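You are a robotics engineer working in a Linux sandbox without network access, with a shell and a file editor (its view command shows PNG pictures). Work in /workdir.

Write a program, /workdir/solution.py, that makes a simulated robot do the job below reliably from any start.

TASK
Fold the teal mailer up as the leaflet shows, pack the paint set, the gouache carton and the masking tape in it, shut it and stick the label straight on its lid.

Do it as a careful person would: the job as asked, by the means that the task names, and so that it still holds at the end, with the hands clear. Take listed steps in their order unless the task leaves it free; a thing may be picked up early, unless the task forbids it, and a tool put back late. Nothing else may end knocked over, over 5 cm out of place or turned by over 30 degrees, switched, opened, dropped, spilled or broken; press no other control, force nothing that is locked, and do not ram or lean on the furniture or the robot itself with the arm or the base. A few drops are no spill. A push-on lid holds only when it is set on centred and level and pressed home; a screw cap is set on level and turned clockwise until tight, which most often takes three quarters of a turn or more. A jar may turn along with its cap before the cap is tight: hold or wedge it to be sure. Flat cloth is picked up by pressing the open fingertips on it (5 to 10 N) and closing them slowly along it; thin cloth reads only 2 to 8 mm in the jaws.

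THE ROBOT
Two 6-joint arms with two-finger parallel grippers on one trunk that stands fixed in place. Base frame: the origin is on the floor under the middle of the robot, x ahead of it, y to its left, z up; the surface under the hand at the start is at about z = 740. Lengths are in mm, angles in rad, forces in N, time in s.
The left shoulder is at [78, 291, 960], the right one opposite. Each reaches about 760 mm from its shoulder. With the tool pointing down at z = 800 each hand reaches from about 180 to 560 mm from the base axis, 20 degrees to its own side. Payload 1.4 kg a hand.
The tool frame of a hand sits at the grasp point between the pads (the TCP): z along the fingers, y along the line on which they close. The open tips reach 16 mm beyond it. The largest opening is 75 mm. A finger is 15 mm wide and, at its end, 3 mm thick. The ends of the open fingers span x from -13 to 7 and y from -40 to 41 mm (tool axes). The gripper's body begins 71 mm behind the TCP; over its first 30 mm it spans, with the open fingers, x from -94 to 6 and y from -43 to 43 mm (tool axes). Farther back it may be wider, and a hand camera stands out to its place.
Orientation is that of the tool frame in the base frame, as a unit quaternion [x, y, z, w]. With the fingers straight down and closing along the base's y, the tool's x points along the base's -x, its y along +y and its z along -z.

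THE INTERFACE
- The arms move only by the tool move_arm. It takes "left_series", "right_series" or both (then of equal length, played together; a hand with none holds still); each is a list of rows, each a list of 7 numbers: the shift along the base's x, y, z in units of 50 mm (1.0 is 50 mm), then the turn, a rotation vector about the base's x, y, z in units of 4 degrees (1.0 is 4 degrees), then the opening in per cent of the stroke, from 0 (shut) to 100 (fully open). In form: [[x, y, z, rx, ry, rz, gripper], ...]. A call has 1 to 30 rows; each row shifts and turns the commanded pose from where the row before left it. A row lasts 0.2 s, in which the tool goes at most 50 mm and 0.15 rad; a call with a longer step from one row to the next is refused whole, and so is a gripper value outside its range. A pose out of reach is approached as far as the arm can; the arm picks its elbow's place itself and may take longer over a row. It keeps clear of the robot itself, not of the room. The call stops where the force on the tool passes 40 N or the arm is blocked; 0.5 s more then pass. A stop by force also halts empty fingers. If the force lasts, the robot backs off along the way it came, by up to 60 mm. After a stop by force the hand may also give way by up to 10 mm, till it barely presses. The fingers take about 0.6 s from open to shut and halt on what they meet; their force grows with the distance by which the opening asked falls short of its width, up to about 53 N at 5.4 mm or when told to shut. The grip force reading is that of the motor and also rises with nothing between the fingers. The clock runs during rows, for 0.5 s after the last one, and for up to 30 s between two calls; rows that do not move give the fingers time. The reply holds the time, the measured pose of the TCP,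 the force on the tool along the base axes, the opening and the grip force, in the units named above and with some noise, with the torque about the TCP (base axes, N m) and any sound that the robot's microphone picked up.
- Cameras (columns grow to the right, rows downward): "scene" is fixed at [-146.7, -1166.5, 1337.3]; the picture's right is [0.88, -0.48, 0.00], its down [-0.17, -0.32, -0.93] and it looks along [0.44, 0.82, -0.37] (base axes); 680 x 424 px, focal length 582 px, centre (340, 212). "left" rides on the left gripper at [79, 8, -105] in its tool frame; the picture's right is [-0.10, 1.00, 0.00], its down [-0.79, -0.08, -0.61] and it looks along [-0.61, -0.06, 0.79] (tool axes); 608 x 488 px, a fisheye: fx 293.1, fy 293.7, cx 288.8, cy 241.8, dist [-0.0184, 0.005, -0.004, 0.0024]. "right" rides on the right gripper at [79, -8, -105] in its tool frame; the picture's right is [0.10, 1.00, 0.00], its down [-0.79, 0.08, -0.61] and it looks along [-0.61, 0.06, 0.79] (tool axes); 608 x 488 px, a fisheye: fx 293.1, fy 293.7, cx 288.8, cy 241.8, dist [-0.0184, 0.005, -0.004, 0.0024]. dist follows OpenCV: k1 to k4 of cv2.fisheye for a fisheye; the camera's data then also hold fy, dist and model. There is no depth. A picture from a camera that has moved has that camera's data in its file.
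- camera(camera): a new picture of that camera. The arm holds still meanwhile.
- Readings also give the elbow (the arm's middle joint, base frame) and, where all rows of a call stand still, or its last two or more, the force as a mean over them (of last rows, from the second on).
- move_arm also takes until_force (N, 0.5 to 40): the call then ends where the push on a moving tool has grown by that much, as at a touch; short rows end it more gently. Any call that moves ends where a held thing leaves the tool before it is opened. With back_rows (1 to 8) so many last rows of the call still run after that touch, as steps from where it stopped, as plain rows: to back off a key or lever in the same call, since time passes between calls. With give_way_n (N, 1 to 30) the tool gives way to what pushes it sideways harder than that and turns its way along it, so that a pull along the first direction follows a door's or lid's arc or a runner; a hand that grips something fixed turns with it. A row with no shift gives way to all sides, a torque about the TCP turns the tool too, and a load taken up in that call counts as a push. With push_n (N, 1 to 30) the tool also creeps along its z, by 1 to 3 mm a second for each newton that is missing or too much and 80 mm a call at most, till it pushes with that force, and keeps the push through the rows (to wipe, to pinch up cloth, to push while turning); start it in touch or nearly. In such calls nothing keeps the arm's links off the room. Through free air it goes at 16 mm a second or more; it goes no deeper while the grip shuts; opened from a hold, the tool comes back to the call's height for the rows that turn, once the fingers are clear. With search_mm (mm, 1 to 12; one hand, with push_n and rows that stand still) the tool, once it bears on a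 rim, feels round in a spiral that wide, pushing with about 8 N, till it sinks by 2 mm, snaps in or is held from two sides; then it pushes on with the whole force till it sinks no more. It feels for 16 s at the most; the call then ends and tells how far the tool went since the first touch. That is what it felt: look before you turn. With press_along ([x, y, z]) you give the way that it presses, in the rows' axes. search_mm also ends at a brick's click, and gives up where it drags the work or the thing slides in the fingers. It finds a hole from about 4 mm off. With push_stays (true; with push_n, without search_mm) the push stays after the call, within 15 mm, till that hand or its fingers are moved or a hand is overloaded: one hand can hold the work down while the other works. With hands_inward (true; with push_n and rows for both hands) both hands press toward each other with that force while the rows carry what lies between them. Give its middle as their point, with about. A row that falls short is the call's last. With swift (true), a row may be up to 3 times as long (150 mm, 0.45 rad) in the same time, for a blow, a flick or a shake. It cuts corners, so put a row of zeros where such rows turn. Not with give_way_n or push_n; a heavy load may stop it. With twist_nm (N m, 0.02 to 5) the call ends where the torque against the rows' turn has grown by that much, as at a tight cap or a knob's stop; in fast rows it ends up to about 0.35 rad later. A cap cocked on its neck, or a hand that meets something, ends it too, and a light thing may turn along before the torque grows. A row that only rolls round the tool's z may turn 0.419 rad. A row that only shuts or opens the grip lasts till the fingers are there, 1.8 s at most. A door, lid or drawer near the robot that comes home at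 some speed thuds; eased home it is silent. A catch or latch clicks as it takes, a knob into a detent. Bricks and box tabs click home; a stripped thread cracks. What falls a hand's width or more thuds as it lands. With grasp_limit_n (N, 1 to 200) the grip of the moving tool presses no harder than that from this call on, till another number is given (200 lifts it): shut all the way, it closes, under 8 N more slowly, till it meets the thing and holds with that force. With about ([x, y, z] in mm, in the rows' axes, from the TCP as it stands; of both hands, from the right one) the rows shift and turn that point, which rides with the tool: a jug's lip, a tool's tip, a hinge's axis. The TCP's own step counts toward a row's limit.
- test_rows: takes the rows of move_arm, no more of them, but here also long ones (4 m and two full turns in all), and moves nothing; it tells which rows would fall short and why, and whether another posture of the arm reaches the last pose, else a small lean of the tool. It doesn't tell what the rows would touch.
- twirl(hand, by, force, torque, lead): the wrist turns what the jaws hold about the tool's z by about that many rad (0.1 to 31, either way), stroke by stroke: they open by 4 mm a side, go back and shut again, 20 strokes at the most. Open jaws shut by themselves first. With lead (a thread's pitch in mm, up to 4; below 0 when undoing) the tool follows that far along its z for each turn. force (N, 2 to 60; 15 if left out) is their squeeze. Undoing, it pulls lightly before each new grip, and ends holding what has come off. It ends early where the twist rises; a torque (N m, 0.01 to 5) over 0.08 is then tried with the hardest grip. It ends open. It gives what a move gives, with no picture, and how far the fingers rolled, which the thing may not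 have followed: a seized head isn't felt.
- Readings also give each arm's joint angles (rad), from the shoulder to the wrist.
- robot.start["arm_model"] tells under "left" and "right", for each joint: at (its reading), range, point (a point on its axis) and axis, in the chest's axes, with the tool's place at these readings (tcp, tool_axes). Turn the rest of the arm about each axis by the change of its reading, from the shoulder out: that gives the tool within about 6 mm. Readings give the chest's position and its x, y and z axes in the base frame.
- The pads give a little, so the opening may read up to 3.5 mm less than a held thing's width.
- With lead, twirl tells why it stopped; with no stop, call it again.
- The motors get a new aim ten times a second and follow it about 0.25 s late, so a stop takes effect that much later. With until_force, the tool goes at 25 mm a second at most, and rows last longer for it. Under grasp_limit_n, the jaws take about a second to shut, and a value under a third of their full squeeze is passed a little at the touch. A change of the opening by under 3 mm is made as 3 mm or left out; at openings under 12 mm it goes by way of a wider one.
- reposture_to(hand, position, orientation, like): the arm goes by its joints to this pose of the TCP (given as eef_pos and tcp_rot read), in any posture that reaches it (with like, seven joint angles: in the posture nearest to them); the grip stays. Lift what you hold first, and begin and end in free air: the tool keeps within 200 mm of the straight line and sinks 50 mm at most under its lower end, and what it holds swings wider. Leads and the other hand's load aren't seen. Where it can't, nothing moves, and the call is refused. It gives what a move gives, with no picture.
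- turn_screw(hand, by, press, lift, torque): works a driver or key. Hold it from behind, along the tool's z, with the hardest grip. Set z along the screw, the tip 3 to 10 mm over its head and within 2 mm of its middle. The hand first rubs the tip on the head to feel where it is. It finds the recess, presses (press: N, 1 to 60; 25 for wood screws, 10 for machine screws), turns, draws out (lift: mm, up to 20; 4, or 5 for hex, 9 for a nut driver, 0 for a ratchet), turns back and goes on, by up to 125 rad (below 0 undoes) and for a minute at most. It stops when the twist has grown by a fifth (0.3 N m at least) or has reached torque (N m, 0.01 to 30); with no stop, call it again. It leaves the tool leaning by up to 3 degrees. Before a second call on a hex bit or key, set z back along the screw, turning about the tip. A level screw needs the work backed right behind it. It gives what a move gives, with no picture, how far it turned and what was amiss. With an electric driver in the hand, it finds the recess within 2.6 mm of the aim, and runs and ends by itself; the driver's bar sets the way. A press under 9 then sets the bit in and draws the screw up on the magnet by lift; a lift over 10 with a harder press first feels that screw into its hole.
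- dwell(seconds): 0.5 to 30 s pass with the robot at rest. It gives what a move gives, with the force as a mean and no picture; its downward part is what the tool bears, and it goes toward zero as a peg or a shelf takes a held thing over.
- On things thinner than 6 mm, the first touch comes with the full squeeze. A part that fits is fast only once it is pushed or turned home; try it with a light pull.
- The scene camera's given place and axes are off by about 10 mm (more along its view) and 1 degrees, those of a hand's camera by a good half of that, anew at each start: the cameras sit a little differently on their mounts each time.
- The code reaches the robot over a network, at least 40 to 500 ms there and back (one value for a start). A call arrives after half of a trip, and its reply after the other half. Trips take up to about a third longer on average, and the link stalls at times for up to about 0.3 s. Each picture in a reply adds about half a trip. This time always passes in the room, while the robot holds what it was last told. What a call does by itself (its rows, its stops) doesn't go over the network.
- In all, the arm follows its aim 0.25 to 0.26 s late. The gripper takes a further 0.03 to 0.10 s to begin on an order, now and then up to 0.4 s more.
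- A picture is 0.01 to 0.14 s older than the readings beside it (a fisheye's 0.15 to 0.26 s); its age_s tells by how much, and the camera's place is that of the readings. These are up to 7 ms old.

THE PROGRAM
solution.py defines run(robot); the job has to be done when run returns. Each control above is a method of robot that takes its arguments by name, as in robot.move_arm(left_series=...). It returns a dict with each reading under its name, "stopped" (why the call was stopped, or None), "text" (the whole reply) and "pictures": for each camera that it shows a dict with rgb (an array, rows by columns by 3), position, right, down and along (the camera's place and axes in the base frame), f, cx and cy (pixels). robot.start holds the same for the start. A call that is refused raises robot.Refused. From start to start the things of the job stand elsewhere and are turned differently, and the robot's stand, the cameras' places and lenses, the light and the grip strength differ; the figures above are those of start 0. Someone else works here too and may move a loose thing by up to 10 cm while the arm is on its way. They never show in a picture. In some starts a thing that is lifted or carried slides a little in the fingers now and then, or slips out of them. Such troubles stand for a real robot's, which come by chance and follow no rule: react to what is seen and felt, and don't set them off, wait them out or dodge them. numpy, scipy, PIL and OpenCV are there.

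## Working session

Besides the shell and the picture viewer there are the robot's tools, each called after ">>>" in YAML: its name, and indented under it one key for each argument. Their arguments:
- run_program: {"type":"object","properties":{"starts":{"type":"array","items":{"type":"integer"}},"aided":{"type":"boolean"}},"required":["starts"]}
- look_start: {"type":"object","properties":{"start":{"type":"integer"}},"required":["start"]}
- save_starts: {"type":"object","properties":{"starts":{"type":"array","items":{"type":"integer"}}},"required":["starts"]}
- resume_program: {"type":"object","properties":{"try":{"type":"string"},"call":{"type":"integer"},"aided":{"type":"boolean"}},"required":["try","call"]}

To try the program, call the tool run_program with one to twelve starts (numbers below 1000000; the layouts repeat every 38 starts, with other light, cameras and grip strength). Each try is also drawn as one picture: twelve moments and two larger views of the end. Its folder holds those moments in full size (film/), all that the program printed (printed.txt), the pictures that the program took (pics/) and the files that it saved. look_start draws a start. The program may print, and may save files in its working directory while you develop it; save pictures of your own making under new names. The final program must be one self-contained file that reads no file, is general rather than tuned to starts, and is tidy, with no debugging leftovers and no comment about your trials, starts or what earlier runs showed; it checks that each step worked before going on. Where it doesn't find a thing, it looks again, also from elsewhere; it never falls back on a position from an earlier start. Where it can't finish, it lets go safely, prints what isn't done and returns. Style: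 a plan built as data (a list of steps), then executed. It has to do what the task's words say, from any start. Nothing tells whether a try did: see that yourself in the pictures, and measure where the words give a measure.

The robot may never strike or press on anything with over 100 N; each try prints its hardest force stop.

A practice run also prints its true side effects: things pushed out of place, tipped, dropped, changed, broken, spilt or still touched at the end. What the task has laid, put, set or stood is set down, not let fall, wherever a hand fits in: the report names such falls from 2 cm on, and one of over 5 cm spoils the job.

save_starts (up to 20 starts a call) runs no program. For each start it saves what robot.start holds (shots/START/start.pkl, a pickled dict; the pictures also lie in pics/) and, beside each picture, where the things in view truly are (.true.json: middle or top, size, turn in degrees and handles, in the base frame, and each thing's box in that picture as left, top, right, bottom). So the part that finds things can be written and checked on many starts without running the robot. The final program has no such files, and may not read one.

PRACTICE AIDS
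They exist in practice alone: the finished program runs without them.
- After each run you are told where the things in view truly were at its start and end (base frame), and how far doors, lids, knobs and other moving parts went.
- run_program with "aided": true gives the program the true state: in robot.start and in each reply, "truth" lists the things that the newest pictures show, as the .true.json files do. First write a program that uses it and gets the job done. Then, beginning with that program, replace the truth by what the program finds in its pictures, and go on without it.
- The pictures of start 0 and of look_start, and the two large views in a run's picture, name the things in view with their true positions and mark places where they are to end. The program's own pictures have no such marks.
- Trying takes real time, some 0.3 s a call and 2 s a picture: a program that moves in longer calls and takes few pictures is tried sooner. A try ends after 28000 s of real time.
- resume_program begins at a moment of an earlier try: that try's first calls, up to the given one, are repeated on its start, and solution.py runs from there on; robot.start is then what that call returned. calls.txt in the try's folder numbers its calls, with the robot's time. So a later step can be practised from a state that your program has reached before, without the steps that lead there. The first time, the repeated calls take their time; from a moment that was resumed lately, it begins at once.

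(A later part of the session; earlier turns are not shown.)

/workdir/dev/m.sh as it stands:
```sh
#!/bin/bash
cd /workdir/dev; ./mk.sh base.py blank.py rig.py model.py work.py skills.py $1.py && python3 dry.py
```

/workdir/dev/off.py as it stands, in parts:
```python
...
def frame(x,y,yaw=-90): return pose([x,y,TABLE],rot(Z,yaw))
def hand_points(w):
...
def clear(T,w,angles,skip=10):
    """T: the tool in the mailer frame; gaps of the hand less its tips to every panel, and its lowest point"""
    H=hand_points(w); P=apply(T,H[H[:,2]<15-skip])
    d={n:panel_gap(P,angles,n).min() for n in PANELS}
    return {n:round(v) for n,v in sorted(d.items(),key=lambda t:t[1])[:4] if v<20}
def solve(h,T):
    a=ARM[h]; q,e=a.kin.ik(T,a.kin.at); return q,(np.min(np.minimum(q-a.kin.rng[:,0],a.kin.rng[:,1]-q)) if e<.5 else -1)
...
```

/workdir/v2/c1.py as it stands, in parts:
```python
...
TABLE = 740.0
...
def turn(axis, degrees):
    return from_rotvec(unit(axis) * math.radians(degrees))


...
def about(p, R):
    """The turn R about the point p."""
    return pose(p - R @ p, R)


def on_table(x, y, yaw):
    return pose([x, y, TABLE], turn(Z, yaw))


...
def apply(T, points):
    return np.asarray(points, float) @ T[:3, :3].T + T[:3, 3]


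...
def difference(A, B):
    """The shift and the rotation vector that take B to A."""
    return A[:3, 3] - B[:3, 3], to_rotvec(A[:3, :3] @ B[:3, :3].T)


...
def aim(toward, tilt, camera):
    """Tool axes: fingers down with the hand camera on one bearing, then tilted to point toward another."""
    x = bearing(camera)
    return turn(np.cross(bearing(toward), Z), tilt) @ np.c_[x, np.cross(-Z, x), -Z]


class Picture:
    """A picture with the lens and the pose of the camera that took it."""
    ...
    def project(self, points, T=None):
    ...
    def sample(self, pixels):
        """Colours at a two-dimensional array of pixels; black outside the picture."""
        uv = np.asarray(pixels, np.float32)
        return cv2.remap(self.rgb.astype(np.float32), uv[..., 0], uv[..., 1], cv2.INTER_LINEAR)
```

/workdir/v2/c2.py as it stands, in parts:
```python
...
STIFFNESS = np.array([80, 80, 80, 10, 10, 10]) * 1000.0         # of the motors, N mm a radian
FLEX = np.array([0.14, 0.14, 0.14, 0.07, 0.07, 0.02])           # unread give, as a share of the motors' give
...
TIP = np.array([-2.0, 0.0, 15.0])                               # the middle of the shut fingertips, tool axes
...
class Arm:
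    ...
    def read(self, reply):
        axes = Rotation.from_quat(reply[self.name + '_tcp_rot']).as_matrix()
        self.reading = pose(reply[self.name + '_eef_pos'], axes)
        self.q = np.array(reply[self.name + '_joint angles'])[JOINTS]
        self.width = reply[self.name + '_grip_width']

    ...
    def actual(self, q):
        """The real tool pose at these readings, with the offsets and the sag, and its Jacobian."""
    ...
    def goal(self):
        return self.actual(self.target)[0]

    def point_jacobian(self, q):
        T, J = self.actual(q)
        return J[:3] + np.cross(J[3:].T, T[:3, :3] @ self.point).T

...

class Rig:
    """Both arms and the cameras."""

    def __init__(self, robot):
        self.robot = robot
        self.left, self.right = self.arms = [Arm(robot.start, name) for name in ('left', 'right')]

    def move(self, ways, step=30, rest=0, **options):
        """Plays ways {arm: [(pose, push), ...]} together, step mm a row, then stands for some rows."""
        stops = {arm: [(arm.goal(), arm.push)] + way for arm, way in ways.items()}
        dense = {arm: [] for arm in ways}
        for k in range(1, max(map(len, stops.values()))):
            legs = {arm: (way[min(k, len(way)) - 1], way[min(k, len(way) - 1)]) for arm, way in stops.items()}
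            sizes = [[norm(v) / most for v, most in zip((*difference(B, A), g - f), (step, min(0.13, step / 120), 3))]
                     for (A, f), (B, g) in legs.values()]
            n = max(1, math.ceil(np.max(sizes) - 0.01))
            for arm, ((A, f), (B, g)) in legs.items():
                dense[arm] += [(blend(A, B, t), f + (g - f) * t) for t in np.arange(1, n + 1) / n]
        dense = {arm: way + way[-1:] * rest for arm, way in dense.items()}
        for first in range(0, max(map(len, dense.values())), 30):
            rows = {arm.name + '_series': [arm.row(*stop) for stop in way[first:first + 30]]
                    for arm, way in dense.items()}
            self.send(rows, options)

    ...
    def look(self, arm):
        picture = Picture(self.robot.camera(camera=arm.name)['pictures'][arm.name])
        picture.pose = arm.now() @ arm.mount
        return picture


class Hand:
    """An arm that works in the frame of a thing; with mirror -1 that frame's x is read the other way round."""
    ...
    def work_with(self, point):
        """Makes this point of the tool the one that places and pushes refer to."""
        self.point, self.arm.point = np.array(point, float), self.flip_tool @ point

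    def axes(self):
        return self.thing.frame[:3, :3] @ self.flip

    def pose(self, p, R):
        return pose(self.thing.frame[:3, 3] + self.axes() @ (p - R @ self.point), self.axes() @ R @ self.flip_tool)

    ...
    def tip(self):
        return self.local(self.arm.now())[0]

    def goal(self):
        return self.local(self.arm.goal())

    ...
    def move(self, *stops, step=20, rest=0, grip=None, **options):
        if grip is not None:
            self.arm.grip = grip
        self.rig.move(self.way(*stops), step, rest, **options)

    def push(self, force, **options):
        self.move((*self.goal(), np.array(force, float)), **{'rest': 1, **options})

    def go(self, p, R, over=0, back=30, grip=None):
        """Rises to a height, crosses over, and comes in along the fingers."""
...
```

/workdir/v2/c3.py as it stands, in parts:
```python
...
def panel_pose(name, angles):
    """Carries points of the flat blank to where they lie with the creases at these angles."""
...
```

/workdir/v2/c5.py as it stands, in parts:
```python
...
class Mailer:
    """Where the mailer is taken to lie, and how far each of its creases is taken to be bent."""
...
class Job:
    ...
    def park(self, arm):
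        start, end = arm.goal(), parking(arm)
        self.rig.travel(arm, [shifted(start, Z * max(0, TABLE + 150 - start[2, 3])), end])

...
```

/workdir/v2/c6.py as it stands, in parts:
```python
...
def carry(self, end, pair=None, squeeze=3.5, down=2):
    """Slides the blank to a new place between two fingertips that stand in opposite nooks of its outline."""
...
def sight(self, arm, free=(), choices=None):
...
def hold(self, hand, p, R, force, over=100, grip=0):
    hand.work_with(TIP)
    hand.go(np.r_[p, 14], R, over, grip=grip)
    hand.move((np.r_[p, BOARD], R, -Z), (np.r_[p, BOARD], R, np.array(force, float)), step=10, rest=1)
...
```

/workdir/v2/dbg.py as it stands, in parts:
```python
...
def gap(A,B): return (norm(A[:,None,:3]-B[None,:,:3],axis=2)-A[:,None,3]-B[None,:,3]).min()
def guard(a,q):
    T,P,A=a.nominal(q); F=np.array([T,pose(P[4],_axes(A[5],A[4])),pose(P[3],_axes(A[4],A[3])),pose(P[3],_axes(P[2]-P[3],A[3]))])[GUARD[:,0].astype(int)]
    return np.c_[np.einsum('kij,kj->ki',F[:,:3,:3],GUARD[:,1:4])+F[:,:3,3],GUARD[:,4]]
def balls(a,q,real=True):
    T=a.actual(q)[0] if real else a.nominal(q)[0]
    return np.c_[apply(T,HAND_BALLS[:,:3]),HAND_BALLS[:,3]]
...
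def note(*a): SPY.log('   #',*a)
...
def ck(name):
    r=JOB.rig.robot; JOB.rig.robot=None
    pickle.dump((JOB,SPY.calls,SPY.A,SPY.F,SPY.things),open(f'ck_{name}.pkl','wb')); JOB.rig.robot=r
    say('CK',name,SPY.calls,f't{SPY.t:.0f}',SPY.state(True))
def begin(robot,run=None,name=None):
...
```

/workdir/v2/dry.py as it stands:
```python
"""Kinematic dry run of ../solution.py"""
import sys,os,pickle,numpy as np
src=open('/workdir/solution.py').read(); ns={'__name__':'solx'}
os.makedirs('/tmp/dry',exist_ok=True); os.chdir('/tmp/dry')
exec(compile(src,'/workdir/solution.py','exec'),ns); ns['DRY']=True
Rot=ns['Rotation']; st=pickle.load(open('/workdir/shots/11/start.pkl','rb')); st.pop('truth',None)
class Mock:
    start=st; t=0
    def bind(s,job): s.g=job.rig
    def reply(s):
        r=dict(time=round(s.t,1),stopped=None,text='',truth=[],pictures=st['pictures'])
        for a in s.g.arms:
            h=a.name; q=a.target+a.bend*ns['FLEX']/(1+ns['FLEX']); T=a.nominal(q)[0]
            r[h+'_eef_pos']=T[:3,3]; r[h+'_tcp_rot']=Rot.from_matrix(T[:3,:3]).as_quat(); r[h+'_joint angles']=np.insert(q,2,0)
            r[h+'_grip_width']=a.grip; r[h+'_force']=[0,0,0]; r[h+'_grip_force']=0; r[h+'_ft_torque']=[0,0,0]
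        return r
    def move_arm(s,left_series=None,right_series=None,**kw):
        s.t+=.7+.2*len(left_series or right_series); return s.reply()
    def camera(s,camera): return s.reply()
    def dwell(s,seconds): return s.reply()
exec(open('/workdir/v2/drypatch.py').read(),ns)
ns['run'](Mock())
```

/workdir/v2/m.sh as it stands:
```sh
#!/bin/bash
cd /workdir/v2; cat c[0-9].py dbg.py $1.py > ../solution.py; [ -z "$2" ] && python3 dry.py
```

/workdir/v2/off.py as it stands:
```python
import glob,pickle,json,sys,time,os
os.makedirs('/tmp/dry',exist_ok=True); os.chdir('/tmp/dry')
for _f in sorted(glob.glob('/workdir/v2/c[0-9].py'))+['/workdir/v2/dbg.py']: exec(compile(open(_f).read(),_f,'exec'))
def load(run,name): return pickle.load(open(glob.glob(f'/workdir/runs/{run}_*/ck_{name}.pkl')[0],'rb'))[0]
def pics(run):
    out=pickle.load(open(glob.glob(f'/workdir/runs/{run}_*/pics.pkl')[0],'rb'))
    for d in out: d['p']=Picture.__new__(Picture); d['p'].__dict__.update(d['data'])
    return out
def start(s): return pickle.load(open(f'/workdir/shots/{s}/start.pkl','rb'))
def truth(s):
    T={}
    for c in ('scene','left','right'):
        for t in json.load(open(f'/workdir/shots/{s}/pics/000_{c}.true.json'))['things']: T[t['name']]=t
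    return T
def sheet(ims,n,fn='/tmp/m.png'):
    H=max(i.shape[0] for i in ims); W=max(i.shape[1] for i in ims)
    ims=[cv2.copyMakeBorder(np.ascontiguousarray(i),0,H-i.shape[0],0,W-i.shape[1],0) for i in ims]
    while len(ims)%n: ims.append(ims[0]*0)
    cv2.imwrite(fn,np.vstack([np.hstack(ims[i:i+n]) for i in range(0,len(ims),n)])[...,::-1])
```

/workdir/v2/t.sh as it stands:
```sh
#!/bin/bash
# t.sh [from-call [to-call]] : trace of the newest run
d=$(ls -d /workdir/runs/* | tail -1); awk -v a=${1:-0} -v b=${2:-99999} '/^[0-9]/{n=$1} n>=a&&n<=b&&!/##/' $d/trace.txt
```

```bash
cd /workdir/v2; python3 - <<'EOF'
s=open('c2.py').read()
old=s[s.index("            sizes = [[norm(v)"):s.index("            for arm, ((A, f), (B, g)) in legs.items():")]
new='''            n = max(rows_needed(*first, *last, step) for first, last in legs.values())
'''
s=s.replace(old,new)
s=s.replace('''class Rig:
''','''def rows_needed(A, f, B, g, step):
    """How many rows take a tool from pose A and push f to B and g; it slows down where it comes into touch."""
    d, w = difference(B, A)
    most = (min(step, 3.5), 0.13, 1) if g.any() and not f.any() else (step, min(0.13, step / 120), 3)
    return max(1, math.ceil(max(norm(v) / m for v, m in zip((d, w, g - f), most)) - 0.01))


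class Rig:
''')
open('c2.py','w').write(s)
EOF
./m.sh x2
```

```text
CK s1 49 t26 @=(424,25,741,-67,0)
CK f55 67 t58 @=(424,25,741,-67,0)
CK front 70 t66 @=(424,25,741,-67,0)
END 70 t66 @=(424,25,741,-67,0) []
```

>>> resume_program:
  try: "050_start11"
  call: 40
  aided: true

```text
start 11: the program ran to its end; ended at 139 s after 22 calls; force stops 1, the hardest at 49 N; side effects: pc mailer flap is still touched; picture: runs/053_start11/film.png
truly, at the start (base frame, mm): teal mailer middle [424.0, 25.0, 741.0], turned -67.0 degrees; paint set middle [518.0, 330.0, 750.0], turned 20.0 degrees; teal mailer inside top [428.0, 27.0, 743.0], turned -67.0 degrees; gouache carton middle [405.0, 340.0, 751.0], turned 161.0 degrees; masking tape middle [441.0, 507.0, 749.0], turned 161.0 degrees; label middle [473.0, -305.0, 815.0], turned -85.0 degrees; teal mailer left inner wall middle [353.0, 193.0, 741.0], turned to 0.0 degrees (shut 90.0, open 0.0); sienna watercolour pan middle [393.0, -558.0, 752.0], turned -91.0 degrees; teal mailer left wall top middle [365.0, 165.0, 741.0], turned to 0.0 degrees (shut 90.0, open 0.0); teal mailer left outer wall middle [377.0, 136.0, 741.0], turned to -0.0 degrees (shut 90.0, open 0.0); lime watercolour pan middle [457.0, -557.0, 752.0], turned -84.0 degrees; rose watercolour pan middle [393.0, -603.0, 752.0], turned -90.0 degrees; teal mailer left front ear middle [303.0, 98.0, 741.0], turned to -0.0 degrees (shut 90.0, open 0.0); label feeder middle [523.0, -301.0, 777.0], turned -85.0 degrees; teal mailer left back ear middle [455.0, 163.0, 741.0], turned to 0.0 degrees (shut 90.0, open 0.0); grey watercolour pan middle [457.0, -605.0, 752.0], turned -93.0 degrees
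truly, at the end (base frame, mm): teal mailer middle [126.0, 60.0, 154.0], turned -64.0 degrees; paint set middle [518.0, 330.0, 750.0], turned 20.0 degrees; teal mailer inside top [124.0, 59.0, 158.0], turned -64.0 degrees; gouache carton middle [405.0, 340.0, 751.0], turned 161.0 degrees; masking tape middle [441.0, 507.0, 749.0], turned 161.0 degrees; label middle [473.0, -305.0, 815.0], turned -85.0 degrees; label feeder middle [523.0, -301.0, 777.0], turned -85.0 degrees; teal mailer tuck flap middle [82.0, 38.0, 395.0], turned to -1.5 degrees (shut 90.0, open 0.0); teal mailer lid middle [95.0, 45.0, 317.0], turned to -1.3 degrees (shut 90.0, open 0.0); teal mailer right lid wing middle [138.0, -48.0, 318.0], turned to 0.8 degrees (shut 90.0, open 0.0); teal mailer left lid wing middle [51.0, 136.0, 318.0], turned to 0.1 degrees (shut 90.0, open 0.0)
truly, parts that move: teal mailer left inner wall turns from 90 (shut) to 0 (open) degrees: 0 at the start, 0 to 0 on the way, 0 at the end; teal mailer left wall top turns from 90 (shut) to 0 (open) degrees: 0 at the start, 0 to 0 on the way, 0 at the end; teal mailer left outer wall turns from 90 (shut) to 0 (open) degrees: -0 at the start, -0 to 1.2 on the way, 1.2 at the end; teal mailer left front ear turns from 90 (shut) to 0 (open) degrees: -0 at the start, -0 to 0.1 on the way, 0.1 at the end; teal mailer left back ear turns from 90 (shut) to 0 (open) degrees: 0 at the start, 0 to 0 on the way, 0 at the end; teal mailer back wall turns from 90 (shut) to 0 (open) degrees: -0 at the start, -1.7 to -0 on the way, -1.5 at the end; teal mailer lid turns from 90 (shut) to 0 (open) degrees: -0 at the start, -1.3 to -0 on the way, -1.3 at the end; teal mailer front wall turns from 90 (shut) to 0 (open) degrees: 0 at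 the start, -1.5 to 0 on the way, -1.5 at the end
sight 165 [314.6  21.3] -89.5 {} | @=(314,23,742,-89,0)
CK s1 51 t117 @=(314,23,742,-89,0)
sight 11 [314.1  28.6] -91.9 {} | Ol=1 fr=-2 ba=-2 li=-1 @=(216,42,704,-117,45)
SLIP 2
CK f55 61 t137 Ol=1 fr=-2 ba=-2 li=-1 Wr=1 fl=-2 @=(126,60,154,-64,103)
TROUBLE a move was cut short: stopped in row 8 (right hand): the force on the tool passed its limit at 49 N (the readings are from after the stop); the commanded pose is now the measured one
END 62 t139 Ol=1 fr=-2 ba=-2 li=-1 Wr=1 fl=-2 @=(126,60,154,-64,103) [(62, ['STOP a move was cut short: stopped in row 8 (right hand): the force on the tool passed its limit at 49 N (the readings are from after the stop); the commanded pose is now the measured one'])]
```

```bash
cd /workdir/v2; ./t.sh 44
```

```text
44 L -157,68,2 e2,-0,2 f0,0,-2 w0 R 158,-69,2 e-1,-0,2 f0,0,-2 w0 | 
45 L -144,61,2 e2,2,2 f3,-1,-2 w0 R 146,-63,2 e-0,-4,2 f-3,1,-2 w0 | @=(425,24,742,-67,0)
46 L -151,20,3 e3,8,3 f2,-2,-2 w0 R 74,-196,3 e6,16,3 f-2,2,-2 w0 | @=(326,25,742,-88,0)
47 L -152,11,3 e5,9,3 f2,-3,-2 w0 R 65,-212,3 e5,14,3 f-2,3,-2 w0 | @=(313,24,742,-90,0)
48 L -163,28,50 e-1,3,-0 w0 R 78,-225,49 e2,1,-1 w0 | @=(314,23,742,-89,0)
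49 L -306,-44,206 e-1,-1,1 w0 | 
50 R 60,63,131 e0,3,1 w0 | 
52 L -11,-74,42 e2,2,0 w0 | 
53 L 2,-74,15 e2,2,1 w0 | 
54 L -65,-100,-31 e-65,-24,-34 f0,2,-20 w0 !table,fr | fr=-2 ba=-2 li=-1 @=(232,41,720,-113,44)
56 R 116,218,41 e-1,0,2 w60 | Wr=1 fl=-2 @=(126,60,154,-64,103) heard: thud
57 R 103,221,15 e-1,1,3 w60 | 
58 R 106,216,2 e2,-2,2 f0,0,-2 w60 | 
59 R 104,212,3 e4,5,3 f-1,-3,-3 w61 | 
60 R 101,206,5 e1,-1,5 f-2,-6,-3 w61 | 
61 R 87,167,4 e-13,-40,-10 f-2,-6,1 w60 | 
62 R 91,154,5 e0,0,0 w60 |  STOP a move was cut short: stopped in row 8 (right hand): the force on the tool passed its limit at 49 N (the readings are from after the stop); the commanded pose is now the measured one
```

```bash
cd /workdir/v2; python3 - <<'EOF'
exec(open('/workdir/v2/off.py').read())
def top(p,z=TABLE,cell=4):
    xs,ys=np.arange(900,50,-cell),np.arange(800,-800,-cell)
    G=np.stack([*np.meshgrid(xs,ys,indexing='ij'),np.full((len(xs),len(ys)),z)],-1)
    im=p.sample(p.project(G)).astype(np.uint8).copy()
    for x in range(100,900,100): cv2.line(im,(0,(900-x)//cell),(8,(900-x)//cell),(255,255,255)); cv2.line(im,(196,(900-x)//cell),(204,(900-x)//cell),(255,0,0))
    return im
ims=[]
for s in (11,3,20,0,5,7):
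    st=start(s); ims+=[top(Picture(st['pictures'][c])) for c in ('scene','left','right')]
sheet(ims,3)
EOF
```

```text
(no output)
```

View /tmp/m.png

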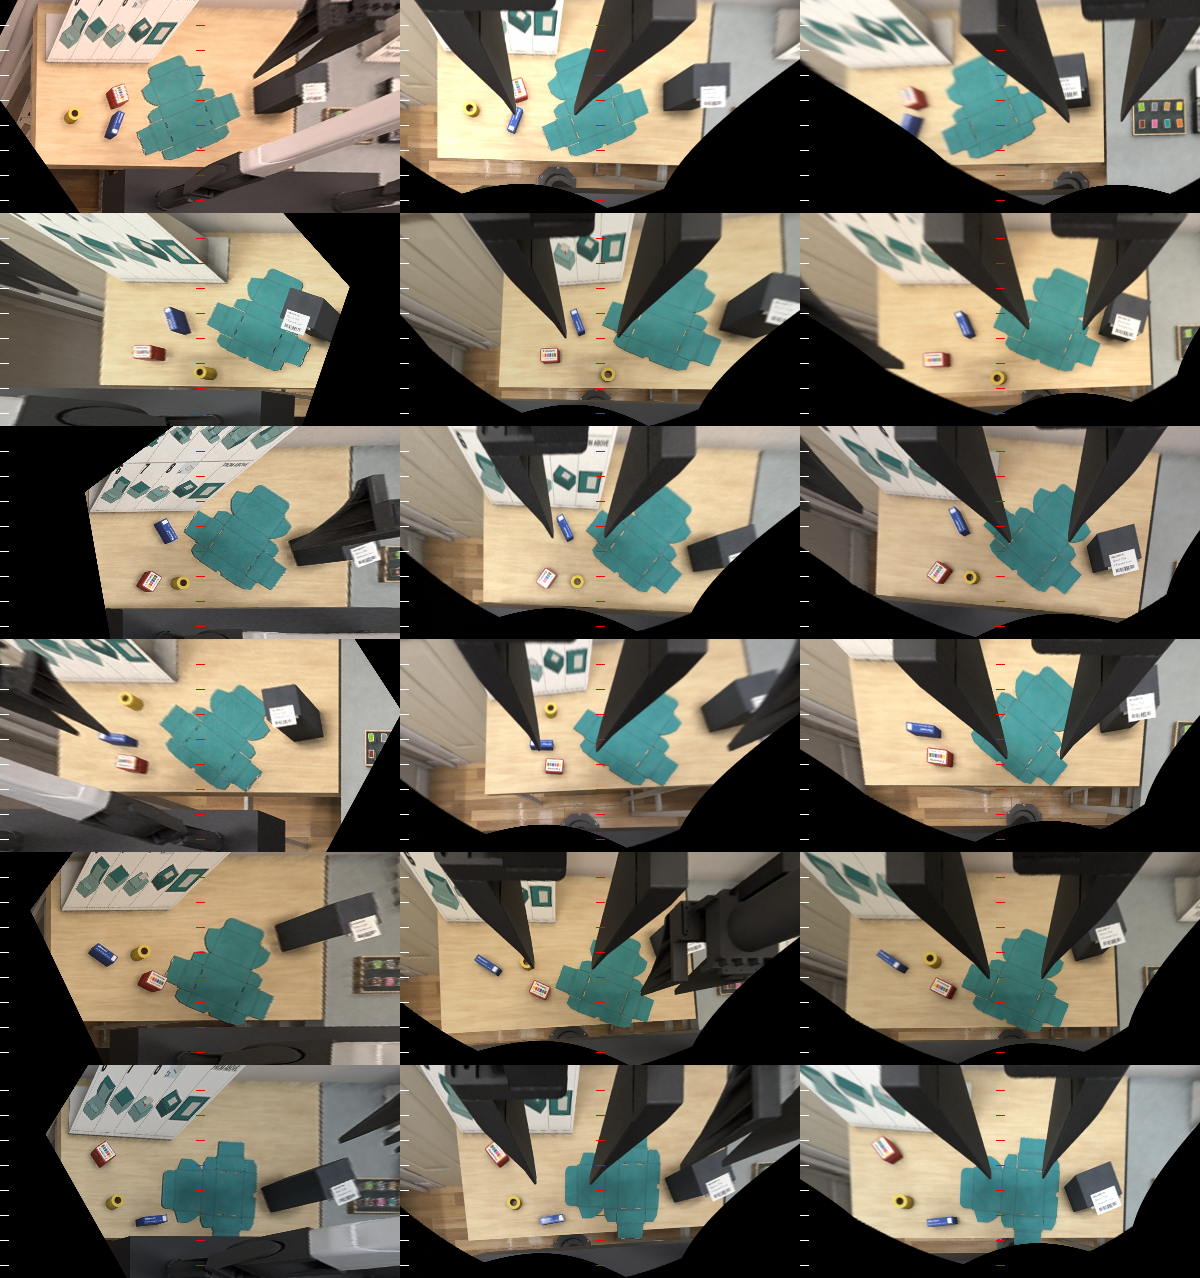

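```bash
cd /workdir/v2; cat >> off.py <<'EOF'
import itertools
ST=start(13); RIG=Rig(type('R',(),{'start':ST}))
def hands(F,side=1):
    m=Mailer(); m.frame=F; near,far=RIG.arms[::-side]
    return Hand(RIG,near,m,side),Hand(RIG,far,m,side)
def st(h,p,R,f=(0,0,0),pt=TIP,w=0,q=None):
    """margin, balls, guard, body gap, tool pose in the (mirrored) mailer frame, q"""
    a=h.arm; h.work_with(pt); T=h.pose(np.array(p,float),R); q,e=a.solve(T,a.rest if q is None else q)
    qc=q+a.point_jacobian(q).T@(h.axes()@np.array(f,float))*(1+FLEX)/STIFFNESS
    m=-e/100 if e>1 else min(min((x-a.limits[0]).min(),(a.limits[1]-x).min(),x[2]-.45) for x in (q,qc))
    B=balls(a,qc); body=np.where(B[:,2]-B[:,3]<860,B[:,0]-B[:,3]-168,99).min()
    return dict(m=m,B=balls(a,q),G=guard(a,qc),body=body,T=pose(np.array(p,float)-R@pt,R),q=q,w=w)
def cl(s,A,skip=25):
    c=clear(s['T'],s['w'],A,skip,99); return min([(v,k) for k,v in c.items()]+[(99,'')])
def path(h,stops):
    """stops: (angles,p,R,f,pt,w)"""
    out=[]; q=None
    for A,*x in stops: s=st(h,*x,q=q); q=s['q']; s['A']=A; out.append(s)
    return out
def report(P,skip=25): return dict(m=round(min(s['m'] for s in P),2),body=round(min(s['body'] for s in P)),cl=[cl(s,s['A'],skip) for s in P])
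def pair(s,P): return min(gap(s['B'],x['B']) for x in P),min(gap(s['G'],x['G']) for x in P)
def search(cases,p,f,tilts=(0,15,30,45,55),towards=range(0,360,20),cams=range(0,360,45),n=6,pt=TIP,w=0,skip=25):
    """cases: (hand, path of the other hand)"""
    out=[]
    for tilt in tilts:
        for to in (towards if tilt else [0]):
            for cam in cams:
                R=aim(to,tilt,to+cam); s=dict(T=pose(np.array(p,float)-R@pt,R),w=w)
                c=min(cl(s,x['A'],skip) for x in cases[0][1][::2]+cases[0][1][-1:])
                if c[0]<3: continue
                r=[]
                for h,P in cases:
                    s=st(h,p,R,f,pt,w); r.append((s['m'],s['body'],*pair(s,P)))
                    if s['m']<.08: break
                r=np.min(r,0)
                if r[0]>=.08: out.append((min(r[1]+10,r[2],r[3],c[0]+8,40)+10*min(r[0],.5),(to,tilt,(to+cam)%360),r.round(2).tolist(),c))
    for x in sorted(out,key=lambda x:-x[0])[:n]: print(round(x[0]),x[1],'m%.2f body%.0f gap%.0f guard%.0f'%tuple(x[2]),x[3])
def face(name,A,x,r,off=-3):
    """a point off the outer face of a panel (flat coordinates) and its normal"""
    P=panel_pose(name,A); return apply(P,[x,r,off]),P[:3,2]
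EOF
python3 - <<'EOF'
exec(open('/workdir/v2/off.py').read())
for along,cam,wd in ((40,0,40),(30,0,40)):
    R=turn(X,7)@aim(180,along,cam); pt=np.array([5,np.sign(R[:,1]@-Y)*wd/2,15])
    cases=[]
    for cy in (0,-70):
        near,far=hands(on_table(400,cy,-90))
        P=path(near,[({'back':85,'front':a},face('front',{'front':a},35,-111,0)[0],R,(0,f,l),pt,wd) for a,f,l in ((0,14,0),(10,14,9),(30,12,4),(55,10,0))])
        print(along,cy,report(P)); cases.append((far,P))
    search(cases,[30,-15,3],[0,-6,-22],tilts=(30,45,55),towards=(300,320,340,0,20,40,60))
EOF
```

```text
40 0 {'m': np.float64(0.63), 'body': 99, 'cl': [(18, 'fr'), (19, 'fr'), (19, 'fr'), (20, 'fr')]}
40 -70 {'m': np.float64(0.49), 'body': 99, 'cl': [(18, 'fr'), (19, 'fr'), (19, 'fr'), (20, 'fr')]}
9 (0, 45, 180) m0.92 body75 gap4 guard43 (16, 'Ol')
8 (40, 30, 265) m1.04 body-4 gap3 guard19 (6, 'li')
-5 (20, 30, 200) m1.01 body63 gap-10 guard-2 (10, 'fr')
-6 (60, 30, 285) m0.96 body-21 gap-10 guard10 (20, 'li')
-6 (40, 30, 220) m1.05 body25 gap-11 guard1 (9, 'fr')
-8 (0, 30, 180) m0.89 body89 gap-13 guard-11 (24, 'table')
30 0 {'m': np.float64(0.75), 'body': 99, 'cl': [(21, 'fr'), (21, 'fr'), (22, 'fr'), (23, 'fr')]}
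30 -70 {'m': np.float64(0.57), 'body': 99, 'cl': [(21, 'fr'), (21, 'fr'), (22, 'fr'), (23, 'fr')]}
1 (0, 45, 180) m0.92 body75 gap-4 guard18 (16, 'Ol')
1 (40, 30, 265) m1.04 body-4 gap-4 guard-4 (6, 'li')
-16 (60, 30, 285) m0.96 body-21 gap-21 guard1 (20, 'li')
-20 (20, 30, 200) m1.01 body63 gap-10 guard-25 (10, 'fr')
-21 (40, 30, 220) m1.05 body25 gap-26 guard-15 (9, 'fr')
-23 (40, 45, 265) m0.75 body-38 gap3 guard32 (15, 'table')
```

```bash
cd /workdir/v2; cat > x3.py <<'EOF'
def experiment(robot):
    j=begin(robot,'053','s1'); near,far=j.hands(1)
    j.park(near.arm); j.carry(on_table(400,0,-90),(('back',-1),('front',1)))
    j.park(far.arm); near.go([50,0,130],aim(120,0,300),back=0); j.sight(near.arm); j.park(near.arm); ck('s2')
    j.hold(far,[25,-15],aim(0,45,180),[0,-5,-22]); ck('held')
    h=near; edge=np.array([38,-111,0.]); n=-Y; R=turn(X,7)@aim(180,42,0); wd=40
    h.work_with([5,np.sign(R[:,1]@n)*wd/2,15])
    h.go(edge+n*13+Z*12,R,60,grip=wd)
    h.move((edge+n*11,R,-1.5*Z),step=8,rest=1)
    h.move((edge,R,-2*n-2*Z),(edge,R,-3*n-3*Z),step=10,rest=1)
    h.push(np.array([-1.5,14,-4])); start=h.tip(); k=0; lift=0
    for i in range(14):
        M=about(np.array([0,-56.5,0]),turn(-X,k+4))
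        h.move((apply(M,start),R,M[:3,:3]@[-1.5,14,lift]),step=10); d=h.tip()-[0,-56.5,start[2]]
        now=math.degrees(math.atan2(d[2],-d[1])); note(lift,round(now),round(norm(d[1:])))
        if norm(d[1:])<42: break
        if now<k+4: lift=min(lift+1.5,10)
        k=max(now,0)
        if k>50: break
    ck('pried')
EOF
./m.sh x3
```

```text
CK s2 61 t28 @=(314,23,742,-89,0)
CK held 64 t38 @=(314,23,742,-89,0)
CK pried 82 t62 @=(314,23,742,-89,0)
END 82 t62 @=(314,23,742,-89,0) []
```

>>> resume_program:
  try: "053_start11"
  call: 51
  aided: true

```text
start 11: the program ran to its end; ended at 176 s after 23 calls; force stops 0; side effects: pc mailer is still touched; picture: runs/054_start11/film.png
truly, at the start (base frame, mm): teal mailer middle [424.0, 25.0, 741.0], turned -67.0 degrees; paint set middle [518.0, 330.0, 750.0], turned 20.0 degrees; teal mailer inside top [428.0, 27.0, 743.0], turned -67.0 degrees; gouache carton middle [405.0, 340.0, 751.0], turned 161.0 degrees; masking tape middle [441.0, 507.0, 749.0], turned 161.0 degrees; label middle [473.0, -305.0, 815.0], turned -85.0 degrees; teal mailer left inner wall middle [353.0, 193.0, 741.0], turned to 0.0 degrees (shut 90.0, open 0.0); sienna watercolour pan middle [393.0, -558.0, 752.0], turned -91.0 degrees; teal mailer left wall top middle [365.0, 165.0, 741.0], turned to 0.0 degrees (shut 90.0, open 0.0); teal mailer left outer wall middle [377.0, 136.0, 741.0], turned to -0.0 degrees (shut 90.0, open 0.0); lime watercolour pan middle [457.0, -557.0, 752.0], turned -84.0 degrees; rose watercolour pan middle [393.0, -603.0, 752.0], turned -90.0 degrees; teal mailer left front ear middle [303.0, 98.0, 741.0], turned to -0.0 degrees (shut 90.0, open 0.0); label feeder middle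 [523.0, -301.0, 777.0], turned -85.0 degrees; teal mailer left back ear middle [455.0, 163.0, 741.0], turned to 0.0 degrees (shut 90.0, open 0.0); grey watercolour pan middle [457.0, -605.0, 752.0], turned -93.0 degrees
truly, at the end (base frame, mm): teal mailer middle [403.0, 5.0, 741.0], turned -88.0 degrees; paint set middle [518.0, 330.0, 750.0], turned 20.0 degrees; teal mailer inside top [407.0, 5.0, 743.0], turned -88.0 degrees; gouache carton middle [405.0, 340.0, 751.0], turned 161.0 degrees; masking tape middle [441.0, 507.0, 749.0], turned 161.0 degrees; label middle [473.0, -305.0, 815.0], turned -85.0 degrees; teal mailer front wall middle [320.0, 2.0, 742.0], turned to 0.0 degrees (shut 90.0, open 0.0); teal mailer right front ear middle [325.0, -113.0, 742.0], turned to 1.3 degrees (shut 90.0, open 0.0); teal mailer back wall middle [488.0, 8.0, 742.0], turned to 0.0 degrees (shut 90.0, open 0.0); teal mailer right outer wall middle [408.0, -116.0, 742.0], turned to 0.1 degrees (shut 90.0, open 0.0); teal mailer right wall top middle [409.0, -147.0, 742.0], turned to 0.2 degrees (shut 90.0, open 0.0); teal mailer left outer wall middle [399.0, 126.0, 742.0], turned to 0.6 degrees (shut 90.0, open 0.0); teal mailer left front ear middle [316.0, 117.0, 742.0], turned to 0.1 degrees (shut 90.0, open 0.0); teal mailer right back ear middle [490.0, -106.0, 742.0], turned to 0.1 degrees (shut 90.0, open 0.0); teal mailer right inner wall middle [410.0, -177.0, 742.0], turned to 0.0 degrees (shut 90.0, open 0.0); teal mailer left back ear middle [482.0, 123.0, 742.0], turned to 0.1 degrees (shut 90.0, open 0.0)
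truly, parts that move: teal mailer left inner wall turns from 90 (shut) to 0 (open) degrees: 0 at the start, 0 to 0 on the way, 0 at the end; teal mailer left wall top turns from 90 (shut) to 0 (open) degrees: 0 at the start, 0 to 0.1 on the way, 0.1 at the end; teal mailer left outer wall turns from 90 (shut) to 0 (open) degrees: -0 at the start, -0 to 1.2 on the way, 0.6 at the end; teal mailer left front ear turns from 90 (shut) to 0 (open) degrees: -0 at the start, -0 to 0.1 on the way, 0.1 at the end; teal mailer left back ear turns from 90 (shut) to 0 (open) degrees: 0 at the start, 0 to 0.1 on the way, 0.1 at the end; teal mailer back wall turns from 90 (shut) to 0 (open) degrees: -0 at the start, -0 to -0 on the way, 0 at the end; teal mailer lid turns from 90 (shut) to 0 (open) degrees: -0 at the start, -0 to -0 on the way, -0 at the end; teal mailer front wall turns from 90 (shut) to 0 (open) degrees: 0 at the start, -0.1 to 0 on the way, 0 at the end
sight 181 [399.1   4.2] -88.2 {} | Ol=1 @=(400,5,742,-88,0)
CK s2 65 t152 Ol=1 @=(400,5,742,-88,0)
CK held 68 t162 Ol=1 @=(400,4,741,-88,0)
CK pried 74 t176 Ol=1 FEr=1 @=(403,5,741,-88,0)
END 74 t176 Ol=1 FEr=1 @=(403,5,741,-88,0) []
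```

```bash
cd /workdir/v2; ./t.sh 63
```

```text
63 R 50,2,131 e-0,2,1 w0 | 
65 R 331,-137,207 e1,0,2 w0 | 
66 L 4,-16,36 e-0,-1,1 w0 | 
67 L 27,-15,16 e2,-0,2 w0 | 
68 L 32,-15,13 e7,0,10 f-0,-5,-22 w0 | @=(400,4,741,-88,0)
69 R 59,-127,33 e1,0,-1 w40 | 
70 R 38,-123,13 e0,1,1 w40 | 
71 R 40,-122,3 e2,-0,3 f0,0,-2 w40 | 
72 R 42,-121,3 e4,-10,3 f0,3,-3 w41 | 
73 R 46,-80,4 e8,31,4 f-2,14,-4 w39 | FEr=1 @=(403,5,741,-88,0)
74 R 43,-67,2 e-3,12,-3 f-2,14,-1 w38 | 
   # 0 -9 11
```

```bash
cd /workdir/v2; cat > x4.py <<'EOF'
def experiment(robot):
    j=begin(robot,'054','held'); near,far=j.hands(1)
    h=near; edge=np.array([42,-111,0.]); n=-Y; wd=40
    for tilt,along in ((2,38),):
        R=turn(X,tilt)@aim(180,along,0)
        h.work_with([5,np.sign(R[:,1]@n)*wd/2,15])
        h.go(edge+n*10+Z*12,R,60,grip=wd)
        h.move((edge+n*8,R,-4*Z),step=8,rest=1); j.rig.look(h.arm)
        for f in (2,4,6,8,11,14):
            h.move((edge,R,-f*n-5*Z),step=4,rest=1)
            if f in (6,14): j.rig.look(h.arm)
            if h.tip()[1]>-100: break
        else:
            start=h.tip(); k=0; lift=-1.5
            for i in range(14):
                M=about(np.array([0,-56.5,0]),turn(-X,k+4))
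                h.move((apply(M,start),R,M[:3,:3]@[-1.5,14,lift]),step=10); d=h.tip()-[0,-56.5,start[2]]
                now=math.degrees(math.atan2(d[2],-d[1])); note(lift,round(now),round(norm(d[1:])))
                if norm(d[1:])<42: break
                if now<k+4: lift=min(lift+1.5,10)
                k=max(now,0)
                if k>50: break
    ck('pried')
EOF
./m.sh x4
cat > p.py <<'EOF'
import sys
exec(open('/workdir/v2/off.py').read())
run=sys.argv[1]; P=pics(run); sel=eval(sys.argv[2]) if len(sys.argv)>2 else range(len(P))
crop=eval(sys.argv[3]) if len(sys.argv)>3 else None
ims=[P[i]['p'].rgb for i in sel]
if crop: ims=[cv2.resize(i[crop[1]:crop[3],crop[0]:crop[2]],None,fx=crop[4],fy=crop[4],interpolation=cv2.INTER_CUBIC) for i in ims]
sheet(ims,min(len(ims),int(sys.argv[4]) if len(sys.argv)>4 else 2)); print([P[i]['call'] for i in sel])
EOF
```

```text
CK pried 93 t27 @=(400,4,741,-88,0)
END 93 t27 @=(400,4,741,-88,0) [(93, ['GAP4/69'])]
```

>>> resume_program:
  try: "054_start11"
  call: 68
  aided: true

```text
start 11: the program ran to its end; ended at 189 s after 26 calls; force stops 0; side effects: pc mailer is still touched; pc mailer front is still touched; picture: runs/055_start11/film.png
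truly, at the start (base frame, mm): teal mailer middle [424.0, 25.0, 741.0], turned -67.0 degrees; paint set middle [518.0, 330.0, 750.0], turned 20.0 degrees; teal mailer inside top [428.0, 27.0, 743.0], turned -67.0 degrees; gouache carton middle [405.0, 340.0, 751.0], turned 161.0 degrees; masking tape middle [441.0, 507.0, 749.0], turned 161.0 degrees; label middle [473.0, -305.0, 815.0], turned -85.0 degrees; teal mailer left inner wall middle [353.0, 193.0, 741.0], turned to 0.0 degrees (shut 90.0, open 0.0); sienna watercolour pan middle [393.0, -558.0, 752.0], turned -91.0 degrees; teal mailer left wall top middle [365.0, 165.0, 741.0], turned to 0.0 degrees (shut 90.0, open 0.0); teal mailer left outer wall middle [377.0, 136.0, 741.0], turned to -0.0 degrees (shut 90.0, open 0.0); lime watercolour pan middle [457.0, -557.0, 752.0], turned -84.0 degrees; rose watercolour pan middle [393.0, -603.0, 752.0], turned -90.0 degrees; teal mailer left front ear middle [303.0, 98.0, 741.0], turned to -0.0 degrees (shut 90.0, open 0.0); label feeder middle [523.0, -301.0, 777.0], turned -85.0 degrees; teal mailer left back ear middle [455.0, 163.0, 741.0], turned to 0.0 degrees (shut 90.0, open 0.0); grey watercolour pan middle [457.0, -605.0, 752.0], turned -93.0 degrees
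truly, at the end (base frame, mm): teal mailer middle [400.0, 4.0, 741.0], turned -88.0 degrees; paint set middle [518.0, 330.0, 750.0], turned 20.0 degrees; teal mailer inside top [404.0, 4.0, 743.0], turned -88.0 degrees; gouache carton middle [405.0, 340.0, 751.0], turned 161.0 degrees; masking tape middle [441.0, 507.0, 749.0], turned 161.0 degrees; label middle [473.0, -305.0, 815.0], turned -85.0 degrees; teal mailer front wall middle [317.0, 1.0, 742.0], turned to 0.6 degrees (shut 90.0, open 0.0); teal mailer right front ear middle [321.0, -113.0, 742.0], turned to 0.0 degrees (shut 90.0, open 0.0); teal mailer back wall middle [485.0, 7.0, 742.0], turned to 0.0 degrees (shut 90.0, open 0.0); teal mailer right outer wall middle [404.0, -117.0, 742.0], turned to 0.0 degrees (shut 90.0, open 0.0); teal mailer left outer wall middle [397.0, 125.0, 742.0], turned to 0.8 degrees (shut 90.0, open 0.0); teal mailer right wall top middle [405.0, -148.0, 742.0], turned to 0.2 degrees (shut 90.0, open 0.0); teal mailer right back ear middle [487.0, -108.0, 742.0], turned to 0.1 degrees (shut 90.0, open 0.0); teal mailer left front ear middle [314.0, 116.0, 742.0], turned to 0.1 degrees (shut 90.0, open 0.0); teal mailer right inner wall middle [406.0, -178.0, 742.0], turned to 0.0 degrees (shut 90.0, open 0.0); teal mailer left back ear middle [480.0, 121.0, 742.0], turned to 0.0 degrees (shut 90.0, open 0.0)
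truly, parts that move: teal mailer left inner wall turns from 90 (shut) to 0 (open) degrees: 0 at the start, 0 to 0 on the way, 0 at the end; teal mailer left wall top turns from 90 (shut) to 0 (open) degrees: 0 at the start, 0 to 0.1 on the way, 0.1 at the end; teal mailer left outer wall turns from 90 (shut) to 0 (open) degrees: -0 at the start, -0 to 1.2 on the way, 0.8 at the end; teal mailer left front ear turns from 90 (shut) to 0 (open) degrees: -0 at the start, -0 to 0.1 on the way, 0.1 at the end; teal mailer left back ear turns from 90 (shut) to 0 (open) degrees: 0 at the start, 0 to 0 on the way, 0 at the end; teal mailer right back ear turns from 90 (shut) to 0 (open) degrees: 0 at the start, 0 to 0.1 on the way, 0.1 at the end; teal mailer back wall turns from 90 (shut) to 0 (open) degrees: -0 at the start, -0 to -0 on the way, 0 at the end; teal mailer right outer wall turns from 90 (shut) to 0 (open) degrees: -0 at the start, -0 to 0.3 on the way, 0 at the end
CK pried 94 t189 Ol=1 fr=1 @=(400,4,741,-88,0)
END 94 t189 Ol=1 fr=1 @=(400,4,741,-88,0) []
```

```bash
cd /workdir/v2; ./t.sh 63; python3 p.py 055 "range(len(P))" "(200,220,420,400,2)" 3
```

```text
69 R 58,-120,36 e-3,2,0 w40 | 
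70 R 42,-120,12 e-0,1,-0 w40 | 
71 R 44,-120,6 e2,-1,6 f0,0,-4 w40 | 
73 R 46,-118,6 e4,-7,6 f0,2,-5 w39 | 
74 R 47,-108,4 e5,3,4 f0,4,-5 w39 | 
75 R 47,-108,3 e5,3,3 f0,6,-5 w39 | 
77 R 48,-108,3 e6,3,3 f0,8,-5 w40 | 
78 R 49,-109,2 e7,2,2 f0,11,-5 w40 | 
79 R 49,-110,1 e7,1,1 f0,14,-5 w40 | 
81 R 50,-110,0 e1,0,-5 f-2,14,-2 w41 | 
   # -1.5 -1 54
82 R 50,-110,-0 e1,-0,-5 f-2,14,-1 w41 | 
   # 0.0 -1 54
83 R 51,-111,-1 e2,-1,-5 f-2,14,1 w41 | 
   # 1.5 -2 54
84 R 51,-111,-1 e2,-1,-6 f-2,14,2 w41 | 
   # 3.0 -2 55
85 R 51,-111,-1 e2,-0,-6 f-2,14,4 w41 | 
   # 4.5 -2 54
86 R 51,-111,-1 e2,-1,-5 f-2,14,5 w41 | 
   # 6.0 -2 54
87 R 51,-111,-1 e2,-1,-6 f-2,14,7 w41 | 
   # 7.5 -2 55
88 R 52,-112,-1 e2,-1,-6 f-2,15,8 w41 | fr=1
   # 9.0 -2 55
89 R 52,-112,-1 e3,-1,-6 f-2,15,9 w41 | 
   # 10 -2 55
90 R 53,-112,-2 e3,-2,-7 f-2,15,9 w41 | 
   # 10 -3 56
91 R 53,-112,-2 e3,-2,-7 f-2,15,9 w41 | 
   # 10 -3 56
92 R 53,-112,-2 e3,-2,-7 f-2,15,9 w41 | 
   # 10 -3 56
93 R 53,-112,-2 e3,-2,-7 f-2,15,9 w41 | 
   # 10 -3 56
94 R 53,-112,-2 e3,-2,-7 f-2,15,9 w41 | 
   # 10 -3 56
[72, 76, 80]
```

View /tmp/m.png

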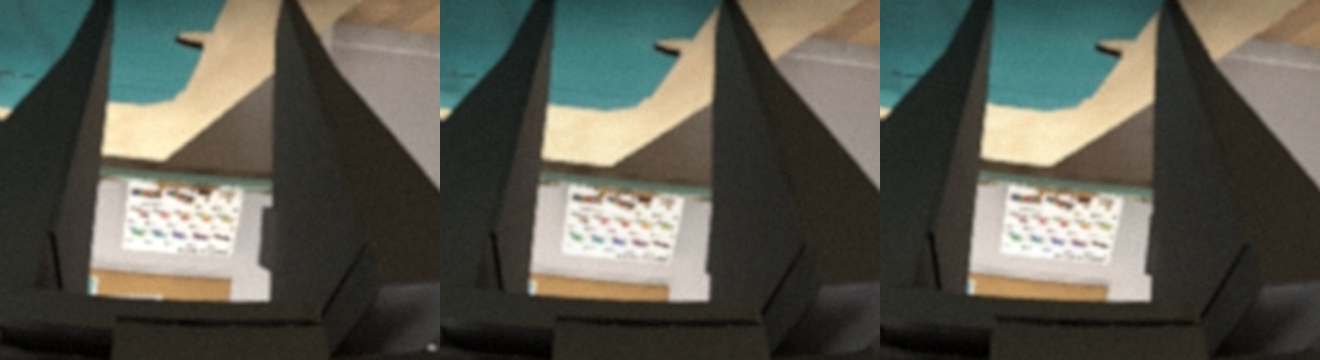

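```bash
cd /workdir/v2; ls ../runs/055_start11/film | tail -4; python3 - <<'EOF'
exec(open('/workdir/v2/off.py').read())
from scipy.spatial import cKDTree
j=load('055','pried'); L,R=j.rig.arms
P=[apply(inv(j.mailer.frame)@a.now(),hand_points(a.width)) for a in (L,R)]
d,i=cKDTree(P[0]).query(P[1]); print(d.min(),P[1][d.argmin()])
for a in (L,R):
    J=a.actual(a.q)[1]; w=np.linalg.solve(J.T,STIFFNESS*(a.target+a.bend+a.trim-a.q)); F=j.mailer.frame[:3,:3].T
    print(F@w[:3],np.degrees(difference(a.now(),a.goal())[1]),np.degrees(a.bend),np.degrees(a.q-a.target))
f=sorted(glob.glob('/workdir/runs/055_start11/film/*'))[-1]; im=cv2.imread(f); print(im.shape); cv2.imwrite('/tmp/m.png',im)
EOF
```

```text
08_177s.png
09_177s.png
10_187s.png
11_189s.png
5.119527393447704 [ 15.4 -54.7 110.8]
[ -1.6  -5.1 -25.7] [-1.   1.   0.6] [ 1.4  8.3  5.9 18.4  5.1  1.2] [ 0.4  0.3  0.   2.  -0.4  1.8]
[ 3.1 11.4 13.1] [-2.   0.1  0.2] [ -2.7  -4.6  -6.2 -22.3   6.1  -3.5] [ 0.2  0.4 -1.2 -0.6  1.8 -0.4]
(400, 640, 3)
```

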